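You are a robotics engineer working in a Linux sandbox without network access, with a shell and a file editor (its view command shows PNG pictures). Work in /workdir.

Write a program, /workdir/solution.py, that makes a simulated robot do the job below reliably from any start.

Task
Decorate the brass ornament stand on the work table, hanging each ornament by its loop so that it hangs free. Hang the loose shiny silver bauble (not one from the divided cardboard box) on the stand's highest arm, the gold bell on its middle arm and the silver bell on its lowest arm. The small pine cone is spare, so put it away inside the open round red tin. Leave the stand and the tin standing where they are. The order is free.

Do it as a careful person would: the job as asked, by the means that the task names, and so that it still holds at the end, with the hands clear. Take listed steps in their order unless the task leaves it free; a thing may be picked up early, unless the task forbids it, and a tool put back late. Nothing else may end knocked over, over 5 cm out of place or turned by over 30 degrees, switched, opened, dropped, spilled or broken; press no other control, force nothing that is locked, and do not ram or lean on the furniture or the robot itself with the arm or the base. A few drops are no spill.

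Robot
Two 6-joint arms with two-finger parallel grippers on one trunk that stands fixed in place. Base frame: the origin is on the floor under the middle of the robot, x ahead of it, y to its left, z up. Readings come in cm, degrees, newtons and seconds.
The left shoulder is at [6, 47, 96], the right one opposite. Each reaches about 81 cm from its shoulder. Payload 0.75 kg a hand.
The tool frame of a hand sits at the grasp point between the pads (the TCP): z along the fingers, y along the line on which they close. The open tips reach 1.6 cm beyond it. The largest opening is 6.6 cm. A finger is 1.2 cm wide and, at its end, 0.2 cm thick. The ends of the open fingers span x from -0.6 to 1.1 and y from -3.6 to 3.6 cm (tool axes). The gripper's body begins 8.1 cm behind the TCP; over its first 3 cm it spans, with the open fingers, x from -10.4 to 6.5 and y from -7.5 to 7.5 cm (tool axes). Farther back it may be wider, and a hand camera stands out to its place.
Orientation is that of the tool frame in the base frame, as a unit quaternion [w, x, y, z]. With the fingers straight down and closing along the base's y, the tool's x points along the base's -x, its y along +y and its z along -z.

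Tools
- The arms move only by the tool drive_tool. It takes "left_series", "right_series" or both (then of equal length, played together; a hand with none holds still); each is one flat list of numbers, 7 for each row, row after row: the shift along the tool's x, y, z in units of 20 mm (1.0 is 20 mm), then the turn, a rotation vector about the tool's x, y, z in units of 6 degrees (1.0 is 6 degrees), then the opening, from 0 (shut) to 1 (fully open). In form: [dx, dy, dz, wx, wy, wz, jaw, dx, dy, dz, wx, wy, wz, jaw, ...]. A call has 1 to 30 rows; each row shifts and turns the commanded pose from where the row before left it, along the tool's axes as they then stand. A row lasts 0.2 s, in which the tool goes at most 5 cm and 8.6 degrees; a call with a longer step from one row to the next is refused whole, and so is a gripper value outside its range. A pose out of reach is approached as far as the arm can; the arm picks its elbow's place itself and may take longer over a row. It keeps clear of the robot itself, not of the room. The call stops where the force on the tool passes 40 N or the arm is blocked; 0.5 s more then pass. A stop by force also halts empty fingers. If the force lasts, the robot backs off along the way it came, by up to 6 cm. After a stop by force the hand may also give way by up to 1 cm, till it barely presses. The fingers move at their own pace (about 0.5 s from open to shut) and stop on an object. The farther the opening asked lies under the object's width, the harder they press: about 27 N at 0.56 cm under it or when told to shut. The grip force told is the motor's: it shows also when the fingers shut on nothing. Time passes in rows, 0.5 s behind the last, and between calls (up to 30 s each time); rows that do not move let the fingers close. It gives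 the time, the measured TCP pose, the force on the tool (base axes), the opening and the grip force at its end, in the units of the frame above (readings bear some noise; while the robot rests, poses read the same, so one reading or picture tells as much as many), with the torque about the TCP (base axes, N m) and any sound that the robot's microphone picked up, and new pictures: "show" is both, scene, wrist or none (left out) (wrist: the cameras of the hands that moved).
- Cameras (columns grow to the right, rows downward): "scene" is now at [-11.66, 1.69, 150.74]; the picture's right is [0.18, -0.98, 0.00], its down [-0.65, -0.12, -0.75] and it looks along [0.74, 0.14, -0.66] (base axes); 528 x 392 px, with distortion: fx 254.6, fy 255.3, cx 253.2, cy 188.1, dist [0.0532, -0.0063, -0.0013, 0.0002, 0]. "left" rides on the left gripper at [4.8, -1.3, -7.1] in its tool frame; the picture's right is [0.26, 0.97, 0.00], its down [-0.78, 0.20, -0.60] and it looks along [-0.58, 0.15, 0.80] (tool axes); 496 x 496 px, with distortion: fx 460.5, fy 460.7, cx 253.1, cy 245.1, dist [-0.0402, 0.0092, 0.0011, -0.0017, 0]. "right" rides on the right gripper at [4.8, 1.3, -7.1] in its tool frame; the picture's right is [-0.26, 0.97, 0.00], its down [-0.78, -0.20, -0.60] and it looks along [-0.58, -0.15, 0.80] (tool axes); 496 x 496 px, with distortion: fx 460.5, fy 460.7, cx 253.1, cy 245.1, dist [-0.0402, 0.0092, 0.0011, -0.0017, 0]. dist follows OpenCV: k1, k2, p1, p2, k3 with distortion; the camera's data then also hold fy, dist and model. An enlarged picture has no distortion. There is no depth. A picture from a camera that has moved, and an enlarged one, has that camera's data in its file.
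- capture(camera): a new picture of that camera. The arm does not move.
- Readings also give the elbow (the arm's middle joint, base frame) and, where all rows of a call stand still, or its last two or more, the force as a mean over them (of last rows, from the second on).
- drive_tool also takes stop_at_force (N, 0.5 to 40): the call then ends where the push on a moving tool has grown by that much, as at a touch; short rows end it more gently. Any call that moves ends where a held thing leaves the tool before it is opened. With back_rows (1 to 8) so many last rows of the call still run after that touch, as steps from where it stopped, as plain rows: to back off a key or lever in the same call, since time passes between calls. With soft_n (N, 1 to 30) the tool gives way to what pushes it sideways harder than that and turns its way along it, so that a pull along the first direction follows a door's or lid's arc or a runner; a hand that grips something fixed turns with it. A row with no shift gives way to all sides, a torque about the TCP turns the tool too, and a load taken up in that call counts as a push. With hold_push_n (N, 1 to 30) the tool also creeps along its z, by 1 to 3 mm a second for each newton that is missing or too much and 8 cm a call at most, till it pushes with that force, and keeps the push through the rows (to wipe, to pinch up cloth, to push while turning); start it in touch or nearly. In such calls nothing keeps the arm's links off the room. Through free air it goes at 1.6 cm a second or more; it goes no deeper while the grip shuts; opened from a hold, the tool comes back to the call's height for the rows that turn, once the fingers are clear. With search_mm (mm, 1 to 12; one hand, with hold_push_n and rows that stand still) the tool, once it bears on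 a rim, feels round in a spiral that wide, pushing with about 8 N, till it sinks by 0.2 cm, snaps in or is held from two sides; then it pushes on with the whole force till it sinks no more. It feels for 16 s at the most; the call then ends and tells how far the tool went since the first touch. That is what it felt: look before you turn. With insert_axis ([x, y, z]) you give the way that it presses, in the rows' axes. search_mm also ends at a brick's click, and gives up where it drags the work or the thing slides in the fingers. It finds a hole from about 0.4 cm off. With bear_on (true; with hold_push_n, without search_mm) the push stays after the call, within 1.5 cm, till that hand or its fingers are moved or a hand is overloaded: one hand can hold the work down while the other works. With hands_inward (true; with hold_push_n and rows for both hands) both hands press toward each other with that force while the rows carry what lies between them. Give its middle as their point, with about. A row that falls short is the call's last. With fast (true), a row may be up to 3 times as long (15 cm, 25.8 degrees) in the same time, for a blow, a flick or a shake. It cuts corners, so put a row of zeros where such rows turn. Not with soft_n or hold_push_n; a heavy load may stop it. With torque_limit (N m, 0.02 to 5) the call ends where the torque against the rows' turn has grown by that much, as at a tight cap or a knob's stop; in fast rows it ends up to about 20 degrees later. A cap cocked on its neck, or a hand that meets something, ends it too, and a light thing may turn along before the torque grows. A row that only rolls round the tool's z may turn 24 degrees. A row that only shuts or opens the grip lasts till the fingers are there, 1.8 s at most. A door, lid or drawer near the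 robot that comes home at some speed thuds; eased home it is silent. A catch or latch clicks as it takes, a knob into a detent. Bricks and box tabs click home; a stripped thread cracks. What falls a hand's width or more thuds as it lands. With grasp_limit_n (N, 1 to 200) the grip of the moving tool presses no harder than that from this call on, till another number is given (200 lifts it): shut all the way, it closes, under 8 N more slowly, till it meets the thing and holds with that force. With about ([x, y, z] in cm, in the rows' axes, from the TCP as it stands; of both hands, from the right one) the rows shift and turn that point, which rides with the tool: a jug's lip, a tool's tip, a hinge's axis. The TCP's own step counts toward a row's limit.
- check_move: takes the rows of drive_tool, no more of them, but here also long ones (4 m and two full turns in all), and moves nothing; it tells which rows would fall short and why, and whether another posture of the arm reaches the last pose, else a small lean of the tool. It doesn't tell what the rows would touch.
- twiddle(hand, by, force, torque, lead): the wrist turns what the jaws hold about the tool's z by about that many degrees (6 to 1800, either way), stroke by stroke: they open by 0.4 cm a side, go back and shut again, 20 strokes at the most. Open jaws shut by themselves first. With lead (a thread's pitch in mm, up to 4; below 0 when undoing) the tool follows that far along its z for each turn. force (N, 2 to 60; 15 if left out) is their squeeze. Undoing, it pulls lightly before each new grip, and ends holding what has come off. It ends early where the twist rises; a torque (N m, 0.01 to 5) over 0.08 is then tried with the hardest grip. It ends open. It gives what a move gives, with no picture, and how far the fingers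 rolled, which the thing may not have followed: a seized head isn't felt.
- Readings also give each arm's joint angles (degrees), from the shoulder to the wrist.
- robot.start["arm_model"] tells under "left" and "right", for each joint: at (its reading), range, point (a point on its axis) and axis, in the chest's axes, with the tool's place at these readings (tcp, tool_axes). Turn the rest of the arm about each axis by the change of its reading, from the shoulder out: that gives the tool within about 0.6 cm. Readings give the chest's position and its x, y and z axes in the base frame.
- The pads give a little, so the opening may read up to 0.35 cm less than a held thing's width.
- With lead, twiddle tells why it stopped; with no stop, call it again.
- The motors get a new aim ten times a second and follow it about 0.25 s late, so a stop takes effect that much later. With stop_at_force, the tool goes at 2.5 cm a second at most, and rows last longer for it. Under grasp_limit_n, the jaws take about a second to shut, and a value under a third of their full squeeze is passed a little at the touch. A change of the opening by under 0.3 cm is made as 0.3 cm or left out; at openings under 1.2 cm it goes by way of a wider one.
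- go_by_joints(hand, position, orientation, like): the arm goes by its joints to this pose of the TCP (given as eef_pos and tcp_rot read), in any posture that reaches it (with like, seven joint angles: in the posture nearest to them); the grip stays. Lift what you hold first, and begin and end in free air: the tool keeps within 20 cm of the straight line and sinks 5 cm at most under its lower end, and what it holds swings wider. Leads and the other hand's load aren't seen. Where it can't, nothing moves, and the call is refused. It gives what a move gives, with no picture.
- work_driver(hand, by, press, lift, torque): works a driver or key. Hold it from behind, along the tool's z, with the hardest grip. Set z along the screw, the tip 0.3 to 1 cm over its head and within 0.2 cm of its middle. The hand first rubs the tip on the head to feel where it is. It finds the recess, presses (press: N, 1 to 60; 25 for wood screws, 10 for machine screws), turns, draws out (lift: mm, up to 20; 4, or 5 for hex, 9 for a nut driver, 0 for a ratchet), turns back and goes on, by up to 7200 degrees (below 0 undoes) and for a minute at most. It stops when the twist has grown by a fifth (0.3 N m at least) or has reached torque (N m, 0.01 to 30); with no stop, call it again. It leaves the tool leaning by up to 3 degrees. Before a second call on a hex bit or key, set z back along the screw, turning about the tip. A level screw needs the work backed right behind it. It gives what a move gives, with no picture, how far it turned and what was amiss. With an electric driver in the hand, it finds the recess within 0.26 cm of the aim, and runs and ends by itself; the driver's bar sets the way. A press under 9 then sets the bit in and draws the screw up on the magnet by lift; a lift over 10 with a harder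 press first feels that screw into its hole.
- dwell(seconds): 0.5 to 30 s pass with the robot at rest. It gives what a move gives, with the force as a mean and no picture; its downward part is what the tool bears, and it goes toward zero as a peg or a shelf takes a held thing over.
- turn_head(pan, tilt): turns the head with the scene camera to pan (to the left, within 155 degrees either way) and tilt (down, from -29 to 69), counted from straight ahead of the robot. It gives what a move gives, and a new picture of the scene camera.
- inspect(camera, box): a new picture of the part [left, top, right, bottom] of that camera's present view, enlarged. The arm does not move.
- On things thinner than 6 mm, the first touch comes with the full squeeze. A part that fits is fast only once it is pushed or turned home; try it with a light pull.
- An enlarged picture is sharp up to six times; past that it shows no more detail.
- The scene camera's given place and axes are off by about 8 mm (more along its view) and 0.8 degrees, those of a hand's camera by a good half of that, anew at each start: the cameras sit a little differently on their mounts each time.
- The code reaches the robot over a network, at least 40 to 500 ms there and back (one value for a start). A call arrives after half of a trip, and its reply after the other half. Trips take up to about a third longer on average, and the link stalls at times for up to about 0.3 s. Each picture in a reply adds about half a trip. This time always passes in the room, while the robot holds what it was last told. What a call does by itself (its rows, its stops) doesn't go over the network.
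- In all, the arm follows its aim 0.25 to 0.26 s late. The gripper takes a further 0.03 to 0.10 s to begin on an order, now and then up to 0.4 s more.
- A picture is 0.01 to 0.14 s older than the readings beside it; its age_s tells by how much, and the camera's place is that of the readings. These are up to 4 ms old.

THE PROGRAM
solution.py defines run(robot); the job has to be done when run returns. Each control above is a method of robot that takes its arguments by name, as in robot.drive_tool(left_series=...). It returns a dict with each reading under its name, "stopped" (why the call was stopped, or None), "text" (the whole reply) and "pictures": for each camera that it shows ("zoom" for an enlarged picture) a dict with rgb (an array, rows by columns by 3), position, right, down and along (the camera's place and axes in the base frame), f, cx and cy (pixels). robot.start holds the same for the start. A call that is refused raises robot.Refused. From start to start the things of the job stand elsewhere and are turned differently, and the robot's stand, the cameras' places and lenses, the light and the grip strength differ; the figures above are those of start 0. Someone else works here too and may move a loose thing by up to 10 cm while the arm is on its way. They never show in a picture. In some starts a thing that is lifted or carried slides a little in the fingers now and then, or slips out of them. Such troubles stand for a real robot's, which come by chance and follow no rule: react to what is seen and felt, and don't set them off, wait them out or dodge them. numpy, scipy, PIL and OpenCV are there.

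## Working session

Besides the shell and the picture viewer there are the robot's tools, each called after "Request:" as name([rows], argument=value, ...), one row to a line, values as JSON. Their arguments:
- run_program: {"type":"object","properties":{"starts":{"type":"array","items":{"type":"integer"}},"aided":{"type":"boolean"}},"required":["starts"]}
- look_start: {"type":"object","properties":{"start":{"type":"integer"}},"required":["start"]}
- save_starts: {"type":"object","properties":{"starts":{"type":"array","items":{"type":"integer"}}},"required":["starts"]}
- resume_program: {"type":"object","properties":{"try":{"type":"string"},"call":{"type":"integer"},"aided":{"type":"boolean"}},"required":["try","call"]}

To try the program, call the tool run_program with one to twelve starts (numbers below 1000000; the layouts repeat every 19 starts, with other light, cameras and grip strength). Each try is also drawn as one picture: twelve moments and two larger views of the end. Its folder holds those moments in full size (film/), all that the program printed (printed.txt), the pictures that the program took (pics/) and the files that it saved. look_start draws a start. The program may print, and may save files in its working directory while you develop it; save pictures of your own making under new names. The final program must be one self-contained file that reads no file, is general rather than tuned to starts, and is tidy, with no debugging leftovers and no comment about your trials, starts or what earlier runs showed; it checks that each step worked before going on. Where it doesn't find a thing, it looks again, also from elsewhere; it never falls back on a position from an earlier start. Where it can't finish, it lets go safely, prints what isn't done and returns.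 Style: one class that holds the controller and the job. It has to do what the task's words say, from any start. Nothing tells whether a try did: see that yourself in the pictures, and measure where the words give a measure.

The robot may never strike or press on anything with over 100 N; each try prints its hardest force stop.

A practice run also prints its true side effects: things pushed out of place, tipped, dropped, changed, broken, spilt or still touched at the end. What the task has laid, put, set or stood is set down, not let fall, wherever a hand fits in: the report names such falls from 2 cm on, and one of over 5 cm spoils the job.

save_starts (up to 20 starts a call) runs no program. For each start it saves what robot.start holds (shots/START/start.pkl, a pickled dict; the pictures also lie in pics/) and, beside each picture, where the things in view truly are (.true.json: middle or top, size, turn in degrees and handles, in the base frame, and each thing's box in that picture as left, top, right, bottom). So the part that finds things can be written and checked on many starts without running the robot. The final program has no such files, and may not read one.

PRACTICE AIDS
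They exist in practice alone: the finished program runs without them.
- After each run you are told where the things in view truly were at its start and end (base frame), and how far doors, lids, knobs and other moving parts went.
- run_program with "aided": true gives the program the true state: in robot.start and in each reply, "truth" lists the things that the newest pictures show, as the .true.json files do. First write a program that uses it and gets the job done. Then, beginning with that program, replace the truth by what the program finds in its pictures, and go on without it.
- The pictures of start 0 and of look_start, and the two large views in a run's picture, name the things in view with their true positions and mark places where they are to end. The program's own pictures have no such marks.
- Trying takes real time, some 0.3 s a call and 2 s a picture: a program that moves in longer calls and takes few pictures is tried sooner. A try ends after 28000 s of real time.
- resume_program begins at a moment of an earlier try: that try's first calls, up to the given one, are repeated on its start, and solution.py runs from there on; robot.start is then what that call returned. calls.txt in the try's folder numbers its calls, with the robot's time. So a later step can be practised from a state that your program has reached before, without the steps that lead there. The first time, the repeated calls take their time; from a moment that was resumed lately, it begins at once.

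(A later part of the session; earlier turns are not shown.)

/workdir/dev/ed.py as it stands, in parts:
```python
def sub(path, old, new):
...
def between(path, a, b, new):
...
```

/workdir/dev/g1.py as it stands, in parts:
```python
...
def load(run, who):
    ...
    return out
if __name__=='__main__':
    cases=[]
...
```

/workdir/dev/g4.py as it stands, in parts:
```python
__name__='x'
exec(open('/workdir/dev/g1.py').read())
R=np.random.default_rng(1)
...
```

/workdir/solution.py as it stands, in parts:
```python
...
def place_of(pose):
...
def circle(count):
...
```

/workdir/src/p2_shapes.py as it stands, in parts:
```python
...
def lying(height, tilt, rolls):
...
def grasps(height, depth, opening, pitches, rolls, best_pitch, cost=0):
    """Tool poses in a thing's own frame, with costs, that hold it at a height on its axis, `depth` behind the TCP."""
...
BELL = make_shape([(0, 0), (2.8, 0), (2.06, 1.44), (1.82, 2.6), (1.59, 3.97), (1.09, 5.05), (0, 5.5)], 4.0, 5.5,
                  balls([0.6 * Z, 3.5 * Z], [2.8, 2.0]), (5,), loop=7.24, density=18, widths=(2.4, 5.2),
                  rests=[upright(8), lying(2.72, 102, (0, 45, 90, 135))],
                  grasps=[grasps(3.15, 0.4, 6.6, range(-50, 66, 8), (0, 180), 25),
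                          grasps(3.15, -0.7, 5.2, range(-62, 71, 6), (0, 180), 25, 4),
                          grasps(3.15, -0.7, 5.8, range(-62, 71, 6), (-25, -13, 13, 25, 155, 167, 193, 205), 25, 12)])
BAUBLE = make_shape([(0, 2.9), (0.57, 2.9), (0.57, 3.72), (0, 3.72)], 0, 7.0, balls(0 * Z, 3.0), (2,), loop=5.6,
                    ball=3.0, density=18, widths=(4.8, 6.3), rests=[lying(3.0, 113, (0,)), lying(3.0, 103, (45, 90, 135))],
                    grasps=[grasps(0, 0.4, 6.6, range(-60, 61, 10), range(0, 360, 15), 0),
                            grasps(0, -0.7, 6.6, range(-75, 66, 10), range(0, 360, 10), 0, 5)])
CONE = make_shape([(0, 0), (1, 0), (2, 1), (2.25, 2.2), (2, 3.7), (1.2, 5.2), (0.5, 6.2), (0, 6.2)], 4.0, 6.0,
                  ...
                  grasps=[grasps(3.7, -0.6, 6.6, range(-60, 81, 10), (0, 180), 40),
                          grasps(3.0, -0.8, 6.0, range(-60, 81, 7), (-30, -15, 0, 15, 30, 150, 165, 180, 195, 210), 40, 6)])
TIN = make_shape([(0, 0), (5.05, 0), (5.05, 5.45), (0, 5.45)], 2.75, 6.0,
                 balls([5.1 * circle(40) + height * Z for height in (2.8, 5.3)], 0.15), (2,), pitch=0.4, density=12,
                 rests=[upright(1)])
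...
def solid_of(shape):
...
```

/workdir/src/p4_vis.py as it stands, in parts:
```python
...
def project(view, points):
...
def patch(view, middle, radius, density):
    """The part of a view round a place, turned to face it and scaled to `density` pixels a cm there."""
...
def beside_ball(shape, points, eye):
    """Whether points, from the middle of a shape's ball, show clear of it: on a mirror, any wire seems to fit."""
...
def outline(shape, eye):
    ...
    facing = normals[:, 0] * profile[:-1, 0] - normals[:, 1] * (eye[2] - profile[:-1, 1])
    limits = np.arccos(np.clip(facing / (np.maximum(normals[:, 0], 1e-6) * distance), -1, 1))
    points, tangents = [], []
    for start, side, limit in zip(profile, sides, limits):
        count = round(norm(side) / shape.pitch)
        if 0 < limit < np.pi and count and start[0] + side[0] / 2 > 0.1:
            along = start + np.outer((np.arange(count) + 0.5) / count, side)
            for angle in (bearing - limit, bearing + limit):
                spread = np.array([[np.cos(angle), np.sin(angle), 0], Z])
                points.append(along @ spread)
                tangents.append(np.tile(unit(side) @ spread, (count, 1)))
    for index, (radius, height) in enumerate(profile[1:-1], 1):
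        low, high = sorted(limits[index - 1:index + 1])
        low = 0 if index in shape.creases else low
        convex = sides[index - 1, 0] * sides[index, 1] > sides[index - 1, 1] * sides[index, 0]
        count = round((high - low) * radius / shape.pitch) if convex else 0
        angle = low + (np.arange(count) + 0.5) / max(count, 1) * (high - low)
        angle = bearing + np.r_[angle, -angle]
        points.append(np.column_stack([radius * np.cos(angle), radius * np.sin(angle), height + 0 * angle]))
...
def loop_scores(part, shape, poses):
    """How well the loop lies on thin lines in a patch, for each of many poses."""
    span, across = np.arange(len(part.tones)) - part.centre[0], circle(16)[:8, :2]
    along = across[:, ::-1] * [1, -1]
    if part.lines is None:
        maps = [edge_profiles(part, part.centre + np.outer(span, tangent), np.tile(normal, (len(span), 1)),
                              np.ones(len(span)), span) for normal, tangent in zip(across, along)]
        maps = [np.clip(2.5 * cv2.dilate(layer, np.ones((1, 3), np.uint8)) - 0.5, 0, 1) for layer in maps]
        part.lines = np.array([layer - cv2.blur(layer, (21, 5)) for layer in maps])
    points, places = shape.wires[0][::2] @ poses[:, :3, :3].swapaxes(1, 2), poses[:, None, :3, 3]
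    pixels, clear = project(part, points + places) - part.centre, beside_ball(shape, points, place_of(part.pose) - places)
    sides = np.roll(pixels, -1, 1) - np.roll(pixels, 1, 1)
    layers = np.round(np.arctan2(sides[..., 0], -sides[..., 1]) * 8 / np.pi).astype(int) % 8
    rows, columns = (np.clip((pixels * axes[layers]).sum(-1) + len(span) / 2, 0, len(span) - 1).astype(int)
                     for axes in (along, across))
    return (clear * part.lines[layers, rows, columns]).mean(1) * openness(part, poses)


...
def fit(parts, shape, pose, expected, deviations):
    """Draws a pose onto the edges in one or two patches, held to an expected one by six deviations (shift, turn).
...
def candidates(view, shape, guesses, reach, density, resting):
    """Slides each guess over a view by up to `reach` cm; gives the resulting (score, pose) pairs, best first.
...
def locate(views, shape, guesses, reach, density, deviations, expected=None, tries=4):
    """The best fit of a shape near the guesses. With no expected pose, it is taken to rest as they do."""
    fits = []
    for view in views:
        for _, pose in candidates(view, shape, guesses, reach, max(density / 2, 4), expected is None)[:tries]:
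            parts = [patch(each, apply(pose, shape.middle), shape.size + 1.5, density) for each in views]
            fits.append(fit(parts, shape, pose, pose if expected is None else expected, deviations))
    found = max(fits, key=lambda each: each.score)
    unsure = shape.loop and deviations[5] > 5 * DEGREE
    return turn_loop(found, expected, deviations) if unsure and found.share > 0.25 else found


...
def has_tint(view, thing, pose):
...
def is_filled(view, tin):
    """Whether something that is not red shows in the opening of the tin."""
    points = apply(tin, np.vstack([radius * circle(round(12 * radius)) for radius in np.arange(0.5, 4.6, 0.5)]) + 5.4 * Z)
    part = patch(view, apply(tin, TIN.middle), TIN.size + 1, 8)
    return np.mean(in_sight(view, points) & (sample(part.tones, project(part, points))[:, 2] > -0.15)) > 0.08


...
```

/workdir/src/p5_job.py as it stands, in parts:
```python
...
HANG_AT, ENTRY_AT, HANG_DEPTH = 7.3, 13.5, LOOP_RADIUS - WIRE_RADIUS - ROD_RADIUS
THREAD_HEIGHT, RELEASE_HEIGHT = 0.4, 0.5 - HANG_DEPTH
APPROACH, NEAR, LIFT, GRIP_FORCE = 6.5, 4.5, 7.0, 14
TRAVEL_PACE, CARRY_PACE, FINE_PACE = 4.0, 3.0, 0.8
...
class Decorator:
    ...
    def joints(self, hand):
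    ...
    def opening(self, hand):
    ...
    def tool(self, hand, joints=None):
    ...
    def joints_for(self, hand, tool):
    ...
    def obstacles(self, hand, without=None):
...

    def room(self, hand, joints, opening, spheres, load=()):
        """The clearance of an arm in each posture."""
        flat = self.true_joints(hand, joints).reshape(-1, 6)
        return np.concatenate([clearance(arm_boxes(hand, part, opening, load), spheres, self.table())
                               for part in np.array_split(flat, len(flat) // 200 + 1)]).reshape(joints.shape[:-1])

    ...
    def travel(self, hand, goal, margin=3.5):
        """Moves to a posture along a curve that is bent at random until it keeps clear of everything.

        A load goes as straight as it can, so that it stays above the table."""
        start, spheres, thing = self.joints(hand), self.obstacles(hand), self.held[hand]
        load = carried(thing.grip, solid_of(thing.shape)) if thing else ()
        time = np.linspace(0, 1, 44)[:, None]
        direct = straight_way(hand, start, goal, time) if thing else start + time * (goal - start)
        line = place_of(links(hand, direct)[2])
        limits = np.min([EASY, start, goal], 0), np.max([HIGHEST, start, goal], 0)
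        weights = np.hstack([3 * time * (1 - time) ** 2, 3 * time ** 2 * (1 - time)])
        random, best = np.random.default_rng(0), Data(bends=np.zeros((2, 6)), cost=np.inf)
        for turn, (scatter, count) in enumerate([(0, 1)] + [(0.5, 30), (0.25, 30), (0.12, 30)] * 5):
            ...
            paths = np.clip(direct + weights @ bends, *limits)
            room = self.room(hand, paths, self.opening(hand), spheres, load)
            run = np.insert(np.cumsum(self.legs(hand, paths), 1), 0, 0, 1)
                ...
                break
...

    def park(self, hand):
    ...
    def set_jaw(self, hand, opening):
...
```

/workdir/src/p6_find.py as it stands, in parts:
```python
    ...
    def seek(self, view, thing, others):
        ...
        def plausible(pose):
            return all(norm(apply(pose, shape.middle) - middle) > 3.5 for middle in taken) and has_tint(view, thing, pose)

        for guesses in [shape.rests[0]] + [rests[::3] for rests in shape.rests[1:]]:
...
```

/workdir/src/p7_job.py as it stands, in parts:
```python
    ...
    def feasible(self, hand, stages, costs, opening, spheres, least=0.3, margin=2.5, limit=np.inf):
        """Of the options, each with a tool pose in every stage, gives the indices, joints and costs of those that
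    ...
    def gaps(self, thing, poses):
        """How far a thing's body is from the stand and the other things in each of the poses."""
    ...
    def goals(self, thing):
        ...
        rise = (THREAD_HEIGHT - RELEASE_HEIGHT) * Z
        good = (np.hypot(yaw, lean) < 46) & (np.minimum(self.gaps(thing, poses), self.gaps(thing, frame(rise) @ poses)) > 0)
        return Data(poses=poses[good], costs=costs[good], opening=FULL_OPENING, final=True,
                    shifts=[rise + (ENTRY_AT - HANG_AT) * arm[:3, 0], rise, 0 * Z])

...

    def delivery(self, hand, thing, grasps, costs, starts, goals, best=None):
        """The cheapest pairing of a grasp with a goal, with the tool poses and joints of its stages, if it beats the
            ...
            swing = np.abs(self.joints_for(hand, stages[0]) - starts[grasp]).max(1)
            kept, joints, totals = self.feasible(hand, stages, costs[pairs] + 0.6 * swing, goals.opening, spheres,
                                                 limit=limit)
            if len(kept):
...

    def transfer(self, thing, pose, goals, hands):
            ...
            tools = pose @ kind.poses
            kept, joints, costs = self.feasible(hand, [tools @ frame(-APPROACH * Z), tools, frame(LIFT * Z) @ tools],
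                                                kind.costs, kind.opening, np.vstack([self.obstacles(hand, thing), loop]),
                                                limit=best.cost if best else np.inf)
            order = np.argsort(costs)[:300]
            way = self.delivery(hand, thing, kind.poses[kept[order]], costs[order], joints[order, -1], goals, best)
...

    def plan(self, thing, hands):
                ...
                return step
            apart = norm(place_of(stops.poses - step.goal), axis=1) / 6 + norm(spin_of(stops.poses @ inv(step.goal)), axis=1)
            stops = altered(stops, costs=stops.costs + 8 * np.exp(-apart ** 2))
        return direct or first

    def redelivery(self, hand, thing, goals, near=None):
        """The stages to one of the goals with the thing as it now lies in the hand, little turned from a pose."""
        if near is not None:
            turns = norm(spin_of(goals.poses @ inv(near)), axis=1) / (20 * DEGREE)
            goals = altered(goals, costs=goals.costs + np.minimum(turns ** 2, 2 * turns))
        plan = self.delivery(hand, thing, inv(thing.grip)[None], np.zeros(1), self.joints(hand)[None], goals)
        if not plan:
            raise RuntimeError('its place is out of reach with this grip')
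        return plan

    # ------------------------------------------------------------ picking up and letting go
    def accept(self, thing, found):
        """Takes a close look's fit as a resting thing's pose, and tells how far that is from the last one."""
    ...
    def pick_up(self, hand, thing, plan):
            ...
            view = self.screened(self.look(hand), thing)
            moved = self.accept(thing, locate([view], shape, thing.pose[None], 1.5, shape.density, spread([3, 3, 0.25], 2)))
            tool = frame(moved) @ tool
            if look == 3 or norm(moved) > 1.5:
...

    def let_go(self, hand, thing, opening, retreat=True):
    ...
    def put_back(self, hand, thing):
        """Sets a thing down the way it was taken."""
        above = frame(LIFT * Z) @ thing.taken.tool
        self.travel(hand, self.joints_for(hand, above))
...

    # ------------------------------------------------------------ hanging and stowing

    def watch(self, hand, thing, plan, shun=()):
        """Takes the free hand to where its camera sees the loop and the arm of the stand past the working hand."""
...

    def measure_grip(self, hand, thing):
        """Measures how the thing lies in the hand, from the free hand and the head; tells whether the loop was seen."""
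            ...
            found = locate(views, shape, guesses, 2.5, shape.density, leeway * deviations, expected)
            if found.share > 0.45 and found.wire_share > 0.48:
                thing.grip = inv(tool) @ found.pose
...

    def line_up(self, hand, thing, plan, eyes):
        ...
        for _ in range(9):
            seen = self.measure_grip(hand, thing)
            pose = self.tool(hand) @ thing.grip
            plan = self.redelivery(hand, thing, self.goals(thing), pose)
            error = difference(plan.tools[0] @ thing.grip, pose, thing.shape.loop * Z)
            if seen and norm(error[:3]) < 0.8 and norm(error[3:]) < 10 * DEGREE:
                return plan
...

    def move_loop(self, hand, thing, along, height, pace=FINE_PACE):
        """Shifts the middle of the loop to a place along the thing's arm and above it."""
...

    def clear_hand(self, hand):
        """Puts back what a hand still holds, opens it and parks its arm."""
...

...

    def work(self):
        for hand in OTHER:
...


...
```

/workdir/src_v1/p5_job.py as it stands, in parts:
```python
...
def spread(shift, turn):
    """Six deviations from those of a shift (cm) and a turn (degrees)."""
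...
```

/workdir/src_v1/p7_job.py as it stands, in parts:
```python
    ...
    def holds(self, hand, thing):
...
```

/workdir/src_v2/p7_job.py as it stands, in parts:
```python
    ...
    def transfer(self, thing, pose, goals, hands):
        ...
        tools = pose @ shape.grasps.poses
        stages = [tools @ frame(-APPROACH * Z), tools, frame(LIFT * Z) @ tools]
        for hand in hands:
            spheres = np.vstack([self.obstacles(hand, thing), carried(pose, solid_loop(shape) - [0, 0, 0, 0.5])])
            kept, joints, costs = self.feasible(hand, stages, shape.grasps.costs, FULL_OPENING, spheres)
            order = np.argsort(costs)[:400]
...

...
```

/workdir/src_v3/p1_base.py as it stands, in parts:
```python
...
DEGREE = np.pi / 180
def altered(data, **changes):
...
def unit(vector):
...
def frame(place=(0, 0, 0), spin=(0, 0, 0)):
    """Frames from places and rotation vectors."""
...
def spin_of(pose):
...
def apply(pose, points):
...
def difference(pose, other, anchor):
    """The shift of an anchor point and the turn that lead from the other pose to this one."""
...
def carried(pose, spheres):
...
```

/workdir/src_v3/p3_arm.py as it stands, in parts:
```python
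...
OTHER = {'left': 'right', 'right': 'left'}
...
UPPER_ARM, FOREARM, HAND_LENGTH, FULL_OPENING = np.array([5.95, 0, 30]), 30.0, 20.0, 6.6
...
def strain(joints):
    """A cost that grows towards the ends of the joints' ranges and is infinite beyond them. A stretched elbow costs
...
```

View /workdir/v/m.png

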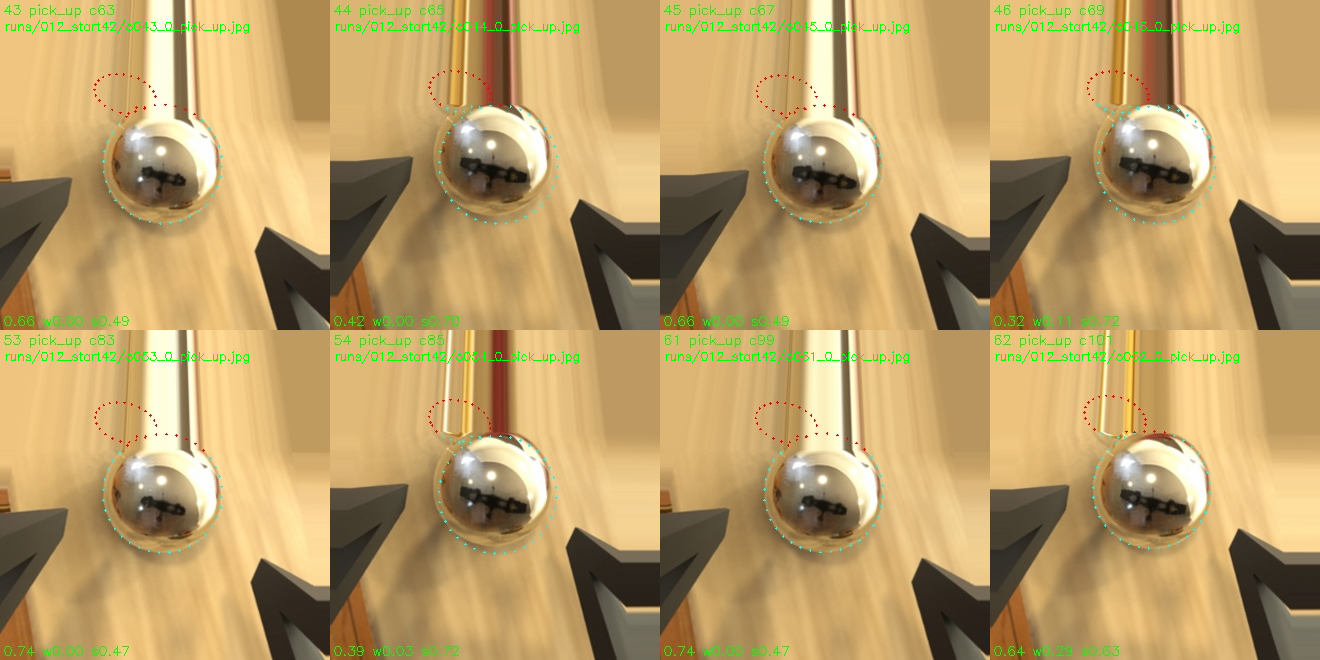

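```bash
cd /workdir; cat dev/lib.py; cat > dev/g5.py <<'E'
exec(open('/workdir/dev/g1.py').read().split("if __name__")[0])
import glob,sys
rows=[]
for d in sorted(glob.glob('/workdir/runs/01[012]_start*')):
    run=d.split('/')[-1]
    try: recs=load(run,'pick_up')
    except Exception as e: continue
    for r in recs:
        a=r['args']; shape=r['shape']; g=a[0][0]; view=r['views'][0]
        f1=locate([view],shape,*a)
        parts=[patch(view,apply(g,shape.middle),shape.size+1.5,shape.density)]
        f2=fit(parts,shape,g,g,a[3])
        d1=norm(difference(f1.pose,g,shape.middle)[:3]); d2=norm(difference(f2.pose,g,shape.middle)[:3])
        rows.append((run,r['n'],'BAUBLE' if shape is BAUBLE else 'BELL' if shape is BELL else 'CONE',f1.share,f1.score,d1,f2.share,f2.score,d2,f1.seen))
for x in rows:
    if x[3]<0.55 or abs(x[5]-x[8])>0.15: print('%s %d %s | %.2f %.2f d%.2f | %.2f %.2f d%.2f | s%.2f'%x)
for n in ('BAUBLE','BELL','CONE'):
    v=np.array([x[3:] for x in rows if x[2]==n]); print(n,len(v),np.percentile(v[:,0],[0,5,25,50]).round(2),np.percentile(np.maximum(v[:,0],v[:,3]),[0,5,25,50]).round(2))
E
OMP_NUM_THREADS=1 timeout 500 python3 dev/g5.py
```

```text
import sys,pickle,time,glob,json; sys.path.insert(0,'/workdir/dev')
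exec(''.join(open(f).read() for f in sorted(glob.glob('/workdir/src/p[1-4]*.py'))))
from mont import mont
np.set_printoptions(linewidth=200,suppress=True,precision=2)
def overlay(r,k=0,size=330):
    v=r.parts[k]; sc=size/len(v.rgb)
    im=cv2.resize(np.clip(v.rgb,0,255).astype(np.uint8)[...,::-1],(size,size),interpolation=cv2.INTER_CUBIC if sc>1 else cv2.INTER_AREA).copy()
    _,u,n,w,vis=drawn(v,r.shape,r.pose)
    for s in(-1,1):
        for x,o in zip((u+s*n*w[:,None]+.5)*sc-.5,vis):
            if np.abs(x).max()<1e4: cv2.circle(im,tuple(int(t) for t in np.round(x*8)),4,(255,255,0) if o else (0,0,255),-1,shift=3)
    cv2.putText(im,'%.2f w%.2f s%.2f'%(r.share,r.wire_share,r.seen),(3,size-5),0,.45,(0,255,0),1)
    return im
NAMES={'gold bell ornament':'gold bell','silver bell ornament':'silver bell','shiny silver bauble':'silver bauble','pine cone ornament':'pine cone','round tin':'tin'}
def true_poses(truth):
    T={o['name']:o for o in truth}; out={}
    for k,n in NAMES.items():
        if k in T:
            o=T[k]; P=frame(o['centre'],np.radians(o['yaw'])*Z)@about(X,np.radians(o['tilt']))
            out[n]=P@frame(-Z*(2.3 if 'bauble' in k else o['size'][2]/2))
    if 'top arm of the stand' in T:
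        o=T['top arm of the stand']; a=np.radians(o['yaw']-90); out['stand']=frame(o['top'],a*Z)@frame([-7,0,-33.2])
    return out
010_start21 43 BAUBLE | 0.69 0.28 d0.35 | 0.61 0.22 d0.13 | s0.80
010_start21 90 BAUBLE | 0.45 0.17 d0.93 | 0.70 0.29 d0.24 | s1.00
010_start21 95 BAUBLE | 0.62 0.27 d0.51 | 0.49 0.16 d0.36 | s0.82
010_start22 28 BELL | 0.69 0.37 d0.62 | 0.53 0.25 d0.33 | s0.82
010_start22 43 BAUBLE | 0.62 0.29 d0.37 | 0.60 0.27 d0.09 | s0.69
010_start22 57 BELL | 0.34 0.10 d9.10 | 0.24 -0.01 d0.54 | s1.00
010_start24 29 BELL | 0.69 0.39 d0.41 | 0.67 0.37 d0.23 | s0.85
010_start26 45 BAUBLE | 0.37 0.12 d0.63 | 0.57 0.26 d0.15 | s1.00
010_start26 46 BAUBLE | 0.76 0.35 d0.68 | 0.45 0.16 d0.30 | s0.91
010_start29 28 BELL | 0.68 0.31 d0.44 | 0.57 0.23 d0.24 | s0.79
010_start29 42 BAUBLE | 0.55 0.22 d0.42 | 0.66 0.28 d0.34 | s0.93
010_start29 43 BAUBLE | 0.60 0.22 d0.53 | 0.56 0.20 d0.18 | s0.82
010_start31 42 BAUBLE | 0.63 0.27 d0.80 | 0.67 0.28 d0.12 | s0.83
011_start21 28 BELL | 0.74 0.36 d0.52 | 0.59 0.27 d0.74 | s0.74
011_start31 37 BELL | 0.63 0.24 d0.69 | 0.61 0.23 d0.24 | s0.71
011_start31 51 BAUBLE | 0.62 0.23 d0.41 | 0.63 0.23 d0.25 | s0.75
011_start33 52 BAUBLE | 0.68 0.24 d0.28 | 0.55 0.17 d0.48 | s0.45
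011_start36 56 BELL | 0.63 0.32 d0.35 | 0.66 0.34 d0.08 | s0.81
011_start37 127 CONE | 0.52 0.22 d0.13 | 0.52 0.22 d0.15 | s0.68
011_start37 128 CONE | 0.50 0.21 d0.19 | 0.48 0.20 d0.05 | s0.72
012_start38 44 BAUBLE | 0.59 0.21 d0.08 | 0.58 0.21 d0.57 | s0.78
012_start40 28 BELL | 0.78 0.40 d0.55 | 0.52 0.21 d0.87 | s0.74
012_start41 28 BELL | 0.69 0.36 d0.56 | 0.59 0.28 d0.32 | s0.80
012_start41 42 BAUBLE | 0.52 0.21 d0.69 | 0.56 0.24 d0.09 | s1.00
012_start41 43 BAUBLE | 0.71 0.33 d0.76 | 0.55 0.24 d0.41 | s1.00
012_start42 29 BELL | 0.66 0.30 d0.49 | 0.42 0.13 d0.31 | s0.79
012_start42 44 BAUBLE | 0.42 0.15 d0.50 | 0.61 0.23 d0.29 | s0.70
012_start42 45 BAUBLE | 0.66 0.23 d0.55 | 0.36 0.09 d0.04 | s0.49
012_start42 46 BAUBLE | 0.32 0.08 d0.51 | 0.63 0.23 d0.11 | s0.72
012_start42 54 BAUBLE | 0.39 0.14 d0.51 | 0.75 0.31 d0.04 | s0.72
012_start42 62 BAUBLE | 0.64 0.27 d0.21 | 0.75 0.33 d0.05 | s0.63
012_start43 89 BELL | 0.54 0.29 d0.06 | 0.55 0.30 d0.06 | s1.00
012_start44 42 BAUBLE | 0.70 0.34 d0.14 | 0.59 0.27 d0.31 | s1.00
012_start45 43 BAUBLE | 0.57 0.24 d0.37 | 0.66 0.30 d0.18 | s0.94
012_start48 28 BELL | 0.62 0.27 d0.56 | 0.54 0.22 d0.21 | s0.82
012_start48 55 BELL | 0.57 0.28 d0.30 | 0.69 0.37 d0.10 | s0.83
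012_start48 56 BELL | 0.58 0.28 d0.06 | 0.63 0.32 d0.32 | s0.81
012_start49 29 BELL | 0.64 0.35 d0.32 | 0.68 0.38 d0.09 | s0.86
BAUBLE 77 [0.32 0.45 0.6  0.66] [0.56 0.58 0.64 0.67]
BELL 138 [0.34 0.58 0.67 0.69] [0.34 0.62 0.68 0.7 ]
CONE 66 [0.5  0.69 0.76 0.8 ] [0.5  0.7  0.76 0.81]
```

```bash
cd /workdir; grep -h "measure_grip B" runs/012_*/log.txt | sed -E 's/.*measure_grip //' | awk '{print $1,$3,$5}' | python3 -c "
import sys,numpy as np
R=[l.split() for l in sys.stdin]
for n in ('BELL','BAUBLE'):
    v=np.array([[float(x) for x in r[1:]] for r in R if r[0]==n]); print(n,len(v),np.percentile(v,[0,5,10,25,50],axis=0).T.round(2))
"; grep "measure_grip B" runs/01[012]_*/log.txt | awk '{for(i=1;i<=NF;i++) if($i=="wire" && $(i+1)<0.5) print}' | sed -E 's/runs.//; s/.log.txt://; s/  +/ /g; s/locate //; s/measure_grip //' | cut -c1-140
```

```text
BELL 71 [[0.52 0.56 0.57 0.59 0.63]
 [0.42 0.44 0.47 0.57 0.63]]
BAUBLE 28 [[0.6  0.62 0.65 0.66 0.7 ]
 [0.53 0.59 0.62 0.65 0.66]]
010_start21 126.1 c41 33 BELL share 0.57 wire 0.46 seen 0.63 n 2 d [-0.2 0.1 -0.7 1.6 0.1 -1.3]
010_start21 550.7 c208 104 BAUBLE share 0.49 wire 0.27 seen 0.76 n 2 d [ -0.3 1.3 -0.3 -32.3 14.7 36.5]
010_start21 550.7 c208 105 BAUBLE share 0.58 wire 0.42 seen 0.52 n 2 d [ 0.1 0.3 -0.4 22.4 7. -17.8]
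010_start21 557.4 c212 107 BAUBLE share 0.57 wire 0.44 seen 0.65 n 2 d [-0.3 -0.1 0.2 -0.4 3.8 2. ]
010_start21 563.5 c216 109 BAUBLE share 0.57 wire 0.42 seen 0.67 n 2 d [ 0.1 0.1 0. -7.3 3.1 -15.3]
010_start21 568.6 c218 111 BAUBLE share 0.50 wire 0.32 seen 0.81 n 1 d [ 0.1 -0. 0. 1.4 -2.3 0.8]
010_start21 568.6 c218 112 BAUBLE share 0.54 wire 0.41 seen 0.81 n 1 d [ -0.4 -0.2 -0. 8.1 -27.6 -11.4]
010_start21 572.1 c221 114 BAUBLE share 0.53 wire 0.44 seen 0.62 n 2 d [-0. 0. -0.1 -2.1 -8.8 8.7]
010_start21 577.3 c223 116 BAUBLE share 0.57 wire 0.43 seen 0.82 n 1 d [-0.2 -0.1 0.2 3.2 -8. 2.7]
010_start21 584.4 c226 118 BAUBLE share 0.54 wire 0.32 seen 0.71 n 1 d [ -0.4 0.1 -0. -8.5 -18.4 10.2]
010_start21 584.4 c226 119 BAUBLE share 0.58 wire 0.42 seen 0.76 n 1 d [ -0.7 -0.4 -0.8 64.3 -9.9 -33.8]
010_start21 589.9 c228 121 BAUBLE share 0.55 wire 0.31 seen 0.85 n 1 d [ 0.4 -0.1 -0.1 -10.1 -31.3 14.5]
010_start21 589.9 c228 122 BAUBLE share 0.56 wire 0.28 seen 0.83 n 1 d [ 0.1 0.1 -0.1 12.6 2.6 -6.8]
010_start21 608.7 c233 124 BAUBLE share 0.45 wire 0.25 seen 0.86 n 2 d [ 0.5 -0.5 -0.7 20.6 -26.3 47.8]
010_start21 608.7 c233 125 BAUBLE share 0.53 wire 0.36 seen 0.84 n 2 d [ 0.1 0.7 -0.9 -60.1 -24.4 -2. ]
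010_start21 623.4 c238 127 BAUBLE share 0.38 wire 0.30 seen 0.81 n 2 d [ 0.8 -0.7 -0.9 14. 65.2 -18.2]
010_start21 623.4 c238 128 BAUBLE share 0.43 wire 0.17 seen 0.87 n 2 d [ -0.1 0.3 -0.8 -34.5 -27.7 -21.9]
010_start21 632.9 c242 130 BAUBLE share 0.40 wire 0.35 seen 0.87 n 2 d [ 0.2 -0.9 -0.5 46. 5.3 -24.1]
010_start21 632.9 c242 131 BAUBLE share 0.50 wire 0.31 seen 0.77 n 2 d [ 0.5 -0.6 -0.7 32.2 -6.2 35.7]
010_start24 130.5 c42 32 BELL share 0.52 wire 0.40 seen 0.55 n 2 d [-0.1 0.6 0.2 0.7 -0.9 -5.6]
010_start24 130.5 c42 33 BELL share 0.52 wire 0.42 seen 0.56 n 2 d [-0.1 0.6 0.3 1.2 -0.8 -7.8]
010_start26 137.7 c44 32 BELL share 0.54 wire 0.40 seen 0.68 n 2 d [-0.1 0.2 0. 1.5 -0.8 -2.3]
010_start26 137.7 c44 33 BELL share 0.54 wire 0.40 seen 0.68 n 2 d [-0.1 0.2 0. 1.5 -0.8 -2.4]
011_start31 334.4 c105 59 BAUBLE share 0.57 wire 0.45 seen 0.76 n 1 d [ 0.1 0. 0. -0.8 -0.2 -0.2]
011_start31 334.4 c105 60 BAUBLE share 0.57 wire 0.44 seen 0.76 n 1 d [ 0.1 0. 0. -0.8 -0.1 -0.2]
011_start31 350.6 c111 64 BAUBLE share 0.54 wire 0.43 seen 0.73 n 1 d [ 0.2 0.2 -0.5 -1.4 0.1 0.5]
011_start31 350.6 c111 65 BAUBLE share 0.55 wire 0.45 seen 0.73 n 1 d [ 0.3 0.2 -0.5 -1.5 0. -0.1]
011_start31 510.1 c164 87 BELL share 0.56 wire 0.48 seen 0.80 n 1 d [ 0.3 0.6 -0.2 1.3 2. 2.8]
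011_start31 510.1 c164 88 BELL share 0.57 wire 0.46 seen 0.78 n 1 d [ 0.3 0.6 -0.2 1.1 2. 2.8]
011_start34 238.2 c72 44 BELL share 0.61 wire 0.47 seen 0.73 n 1 d [ 0. 1.3 -0.3 1.6 -0.7 4.6]
011_start34 238.2 c72 45 BELL share 0.62 wire 0.47 seen 0.72 n 1 d [ 0. 1.3 -0.3 1.3 -0.8 4.9]
012_start39 123.0 c41 32 BELL share 0.60 wire 0.49 seen 0.64 n 2 d [ 0.2 0.3 0.2 0.7 1.1 -0.7]
012_start39 199.2 c69 44 BELL share 0.57 wire 0.44 seen 0.61 n 2 d [ 0.2 0.2 0.2 0.6 1. -0.5]
012_start39 199.2 c69 45 BELL share 0.57 wire 0.42 seen 0.61 n 2 d [ 0.2 0.1 0.2 0.7 1. -0.5]
012_start43 296.1 c105 65 BELL share 0.61 wire 0.47 seen 0.72 n 1 d [ 0. 0.4 -0.1 0.1 -0. 1.3]
012_start43 296.1 c105 66 BELL share 0.61 wire 0.46 seen 0.71 n 1 d [ 0. 0.4 -0.1 0.2 0. 1.3]
012_start43 305.5 c109 70 BELL share 0.63 wire 0.45 seen 0.70 n 1 d [ 0.1 0.2 -0.1 -1.2 -0.6 1.6]
012_start43 305.5 c109 71 BELL share 0.63 wire 0.44 seen 0.70 n 1 d [ 0.1 0.2 -0.1 -1.2 -0.6 1.5]
012_start43 316.7 c114 75 BELL share 0.60 wire 0.46 seen 0.72 n 1 d [-0.1 0.6 -0.2 0.2 -0.3 -0.3]
012_start43 316.7 c114 76 BELL share 0.62 wire 0.44 seen 0.74 n 1 d [-0.1 0.4 -0.1 -0.8 1.1 0.7]
```

```bash
cd /workdir; cp -r src src_v4; cat > /tmp/e1.py <<'E'
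import sys; sys.path.insert(0,'/workdir/dev')
from ed import sub, between
P4,P5,P6,P7,P2,P3=['/workdir/src/'+f for f in ('p4_vis.py','p5_job.py','p6_find.py','p7_job.py','p2_shapes.py','p3_arm.py')]
sub(P4,'''    fits = []
    for view in views:
        for _, pose in candidates(view, shape, guesses, reach, max(density / 2, 4), expected is None)[:tries]:
            parts = [patch(each, apply(pose, shape.middle), shape.size + 1.5, density) for each in views]
            fits.append(fit(parts, shape, pose, pose if expected is None else expected, deviations))
''','''    starts = [pose for view in views
              for _, pose in candidates(view, shape, guesses, reach, max(density / 2, 4), expected is None)[:tries]]
    fits = []
    for pose in starts + list(guesses if len(guesses) == 1 else ()):
        parts = [patch(view, apply(pose, shape.middle), shape.size + 1.5, density) for view in views]
        fits.append(fit(parts, shape, pose, pose if expected is None else expected, deviations))
''')
sub(P4,'''                spread = np.array([[np.cos(angle), np.sin(angle), 0], Z])
                points.append(along @ spread)
                tangents.append(np.tile(unit(side) @ spread, (count, 1)))''','''                plane = np.array([[np.cos(angle), np.sin(angle), 0], Z])
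                points.append(along @ plane)
                tangents.append(np.tile(unit(side) @ plane, (count, 1)))''')
sub(P7,'''    def delivery(self, hand, thing, grasps, costs, starts, goals, best=None):''','''    def delivery(self, hand, thing, grasps, costs, starts, goals, best=None, least=0.3):''')
sub(P7,'''            kept, joints, totals = self.feasible(hand, stages, costs[pairs] + 0.6 * swing, goals.opening, spheres,
                                                 limit=limit)''','''            kept, joints, totals = self.feasible(hand, stages, costs[pairs] + 0.6 * swing, goals.opening, spheres,
                                                 least, limit=limit)''')
sub(P7,'''    def redelivery(self, hand, thing, goals, near=None):
        """The stages to one of the goals with the thing as it now lies in the hand, little turned from a pose."""
        if near is not None:
            turns = norm(spin_of(goals.poses @ inv(near)), axis=1) / (20 * DEGREE)
            goals = altered(goals, costs=goals.costs + np.minimum(turns ** 2, 2 * turns))
        plan = self.delivery(hand, thing, inv(thing.grip)[None], np.zeros(1), self.joints(hand)[None], goals)
        if not plan:
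            raise RuntimeError('its place is out of reach with this grip')
        return plan
''','''    def redelivery(self, hand, thing, goals, near):
        """The stages to one of the goals with the thing as it now lies in the hand, little turned from a pose."""
        turns = norm(spin_of(goals.poses @ inv(near)), axis=1) / (20 * DEGREE)
        goals = altered(goals, costs=goals.costs + np.minimum(turns ** 2, 2 * turns))
        for least in 0.3, -0.1:
            plan = self.delivery(hand, thing, inv(thing.grip)[None], [0], self.joints(hand)[None], goals, least=least)
            if plan:
                return plan
        raise RuntimeError('its place is out of reach with this grip')
''')
sub(P7,'''found.share > 0.45 and found.wire_share > 0.48:''','''found.share > 0.45 and found.wire_share > (0.48 if shape.ball else 0.38):''')
sub(P7,'''            seen = self.measure_grip(hand, thing)
            along, off = self.crossing''','''            seen = self.measure_grip(hand, thing)
            if not seen:
                eyes.append(self.watch(OTHER[hand], thing, plan, eyes))
                seen = self.measure_grip(hand, thing)
            along, off = self.crossing''')
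sub(P7,'''    # ------------------------------------------------------------ hanging and stowing
''','''    def let_down(self, hand, thing):
        """Lowers a thing straight down as far as there is room, and lets it go."""
        path = self.joints_for(hand, frame(np.outer(np.arange(0, 50, 0.5), -Z)) @ self.tool(hand))
        room = self.room(hand, path, self.opening(hand), self.obstacles(hand), carried(thing.grip, thing.shape.solid))
        free = (room >= min(room[0], 0)) & np.isfinite(strain(path))
        self.attempt(f'{hand} hand', self.follow, hand, path[:np.argmin(free)], FINE_PACE)
        self.let_go(hand, thing, FULL_OPENING)

    # ------------------------------------------------------------ hanging and stowing
''')
between(P7,'''    def clear_hand(self, hand):''','''    def work(self):''','''    def clear_hand(self, hand, put_down):
        """Puts down what a hand still holds, opens it and parks its arm."""
        thing = self.held[hand]
        if thing:
            self.set_jaw(hand, 0)
        if thing and self.opening(hand) > 1:
            if thing.placed:
                thing.placed = False
                self.move_loop(hand, thing, ENTRY_AT, THREAD_HEIGHT)
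            put_down(hand, thing)
        elif thing:
            self.let_go(hand, thing, FULL_OPENING, thing.placed)
            thing.pose = thing.pose if thing.placed else None
        self.park(hand)
        if self.jaw[hand] < FULL_OPENING:
            self.set_jaw(hand, FULL_OPENING)

    def attempt(self, name, step, *arguments):
        """Takes a step, and tells whether it worked."""
        try:
            step(*arguments)
        except (RuntimeError, ValueError, cv2.error) as trouble:
            print(f'{name}: {trouble}')
            return False
        return True

    def clear_away(self):
        """Clears both hands; each gets several tries, since the other one may be in its way."""
        for put_down in [self.put_back] * 3 + [self.let_down] * 2:
            if all([self.attempt(f'{hand} hand', self.clear_hand, hand, put_down) for hand in OTHER]):
                return
        raise RuntimeError('the hands cannot be cleared')

''')
E
cat dev/ed.py; python3 /tmp/e1.py; grep -n "def work" -B3 -A3 src/p7_job.py; awk 'length>120{print FILENAME":"FNR": "length}' src/*.py
```

```text
def sub(path, old, new):
    path='/workdir/src/'+path if '/' not in path else path
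    s=open(path).read(); assert s.count(old)==1, (path, s.count(old), old); open(path,'w').write(s.replace(old,new))
def between(path, a, b, new):
    path='/workdir/src/'+path if '/' not in path else path
    s=open(path).read(); assert s.count(a)==1,(a,s.count(a)); i=s.index(a); j=s.index(b,i) if b else len(s); open(path,'w').write(s[:i]+new+s[j:])
381-                return
382-        raise RuntimeError('the hands cannot be cleared')
383-
384:    def work(self):
385-        for hand in OTHER:
386-            self.jump(hand, PARKED)
387-        self.examine(self.find_stand(), self.things, last=True)
src/p2_shapes.py:80: 123
src/p2_shapes.py:87: 124
src/p4_vis.py:184: 122
src/p4_vis.py:341: 122
src/p6_find.py:83: 122
src/p7_job.py:37: 124
src/p7_job.py:93: 121
src/p7_job.py:115: 125
src/p7_job.py:168: 124
```

```bash
cd /workdir; cat > /tmp/e2.py <<'E'
import sys; sys.path.insert(0,'/workdir/dev')
from ed import sub, between
P4,P5,P6,P7,P2,P3=['/workdir/src/'+f for f in ('p4_vis.py','p5_job.py','p6_find.py','p7_job.py','p2_shapes.py','p3_arm.py')]
sub(P7,'''            if thing.placed:
                thing.placed = False
                self.move_loop(hand, thing, ENTRY_AT, THREAD_HEIGHT)
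            put_down(hand, thing)''','''            put_down(hand, thing)''')
sub(P7,'''        """Sets a thing down the way it was taken."""
''','''        """Draws a thing's loop off the arm, if it is on it, and sets the thing down the way it was taken."""
        if thing.placed:
            self.move_loop(hand, thing, ENTRY_AT, THREAD_HEIGHT)
            thing.placed = False
''')
sub(P7,'''        room = self.room(hand, path, self.opening(hand), self.obstacles(hand), carried(thing.grip, thing.shape.solid))
''','''        room = self.room(hand, path, self.opening(hand), self.obstacles(hand), self.load(hand))
''')
sub(P5,'''    def room(self, hand, joints, opening, spheres, load=()):''','''    def load(self, hand):
        """Spheres in the tool frame for what a hand holds."""
        thing = self.held[hand]
        return carried(thing.grip, solid_of(thing.shape)) if thing else ()

    def room(self, hand, joints, opening, spheres, load=()):''')
sub(P5,'''        load = carried(thing.grip, solid_of(thing.shape)) if thing else ()
        time''','''        time''')
sub(P5,'''self.room(hand, paths, self.opening(hand), spheres, load)''','''self.room(hand, paths, self.opening(hand), spheres, self.load(hand))''')
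sub(P2,'''                    ball=3.0, density=18, widths=(4.8, 6.3), rests=[lying(3.0, 113, (0,)), lying(3.0, 103, (45, 90, 135))],
''','''                    ball=3.0, density=18, widths=(4.8, 6.3),
                    rests=[lying(3.0, 113, (0,)), lying(3.0, 103, (45, 90, 135))],
''')
sub(P2,'''grasps(3.0, -0.8, 6.0, range(-60, 81, 7), (-30, -15, 0, 15, 30, 150, 165, 180, 195, 210), 40, 6)])''','''grasps(3.0, -0.8, 6.0, range(-60, 81, 7), np.r_[-30:31:15, 150:211:15], 40, 6)])''')
sub(P4,'''    pixels, clear = project(part, points + places) - part.centre, beside_ball(shape, points, place_of(part.pose) - places)
''','''    pixels = project(part, points + places) - part.centre
    clear = beside_ball(shape, points, place_of(part.pose) - places)
''')
sub(P4,'''    points = apply(tin, np.vstack([radius * circle(round(12 * radius)) for radius in np.arange(0.5, 4.6, 0.5)]) + 5.4 * Z)
    part = patch(view, apply(tin, TIN.middle), TIN.size + 1, 8)
''','''    disc = np.vstack([radius * circle(round(12 * radius)) for radius in np.arange(0.5, 4.6, 0.5)])
    points, part = apply(tin, disc + 5.4 * Z), patch(view, apply(tin, TIN.middle), TIN.size + 1, 8)
''')
sub(P6,'''            return all(norm(apply(pose, shape.middle) - middle) > 3.5 for middle in taken) and has_tint(view, thing, pose)
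''','''            apart = all(norm(apply(pose, shape.middle) - middle) > 3.5 for middle in taken)
            return apart and has_tint(view, thing, pose)
''')
sub(P7,'''        good = (np.hypot(yaw, lean) < 46) & (np.minimum(self.gaps(thing, poses), self.gaps(thing, frame(rise) @ poses)) > 0)
''','''        good = (np.hypot(yaw, lean) < 46) & (self.gaps(thing, poses) > 0) & (self.gaps(thing, frame(rise) @ poses) > 0)
''')
sub(P7,'''            kept, joints, costs = self.feasible(hand, [tools @ frame(-APPROACH * Z), tools, frame(LIFT * Z) @ tools],
                                                kind.costs, kind.opening, np.vstack([self.obstacles(hand, thing), loop]),
                                                limit=best.cost if best else np.inf)
''','''            stages = [tools @ frame(-APPROACH * Z), tools, frame(LIFT * Z) @ tools]
            spheres, limit = np.vstack([self.obstacles(hand, thing), loop]), best.cost if best else np.inf
            kept, joints, costs = self.feasible(hand, stages, kind.costs, kind.opening, spheres, limit=limit)
''')
sub(P7,'''            apart = norm(place_of(stops.poses - step.goal), axis=1) / 6 + norm(spin_of(stops.poses @ inv(step.goal)), axis=1)
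''','''            turns = norm(spin_of(stops.poses @ inv(step.goal)), axis=1)
            apart = norm(place_of(stops.poses - step.goal), axis=1) / 6 + turns
''')
sub(P7,'''            moved = self.accept(thing, locate([view], shape, thing.pose[None], 1.5, shape.density, spread([3, 3, 0.25], 2)))
''','''            found = locate([view], shape, thing.pose[None], 1.5, shape.density, spread([3, 3, 0.25], 2))
            moved = self.accept(thing, found)
''')
E
python3 /tmp/e2.py; awk 'length>120{print FILENAME":"FNR": "length}' src/*.py; dev/build.sh; python3 -m pyflakes solution.py 2>&1 | head; python3 - <<'E'
import ast,re
s=open('/workdir/solution.py').read(); t=ast.parse(s)
names=set()
for n in ast.walk(t):
    if isinstance(n,(ast.FunctionDef,ast.ClassDef)): names.add(n.name)
for n in t.body:
    if isinstance(n,ast.Assign):
        for x in ast.walk(n.targets[0]):
            if isinstance(x,ast.Name): names.add(x.id)
print([n for n in names if len(re.findall(r'\b'+n+r'\b',s))<2])
E
dev/build.sh hooks; (OMP_NUM_THREADS=1 timeout 500 python3 dev/mock2.py 3 | tail -5) & (cd /workdir; OMP_NUM_THREADS=1 timeout 500 python3 dev/mock2.py 7 | tail -5); wait
```

```text
1556 solution.py
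python3.13: No module named pyflakes
['__init__']
1665 solution.py
mock 7 calls 116 pics 35 sim s 306 cpu 11.7 []
mock 3 calls 116 pics 36 sim s 297 cpu 20.7 []
```

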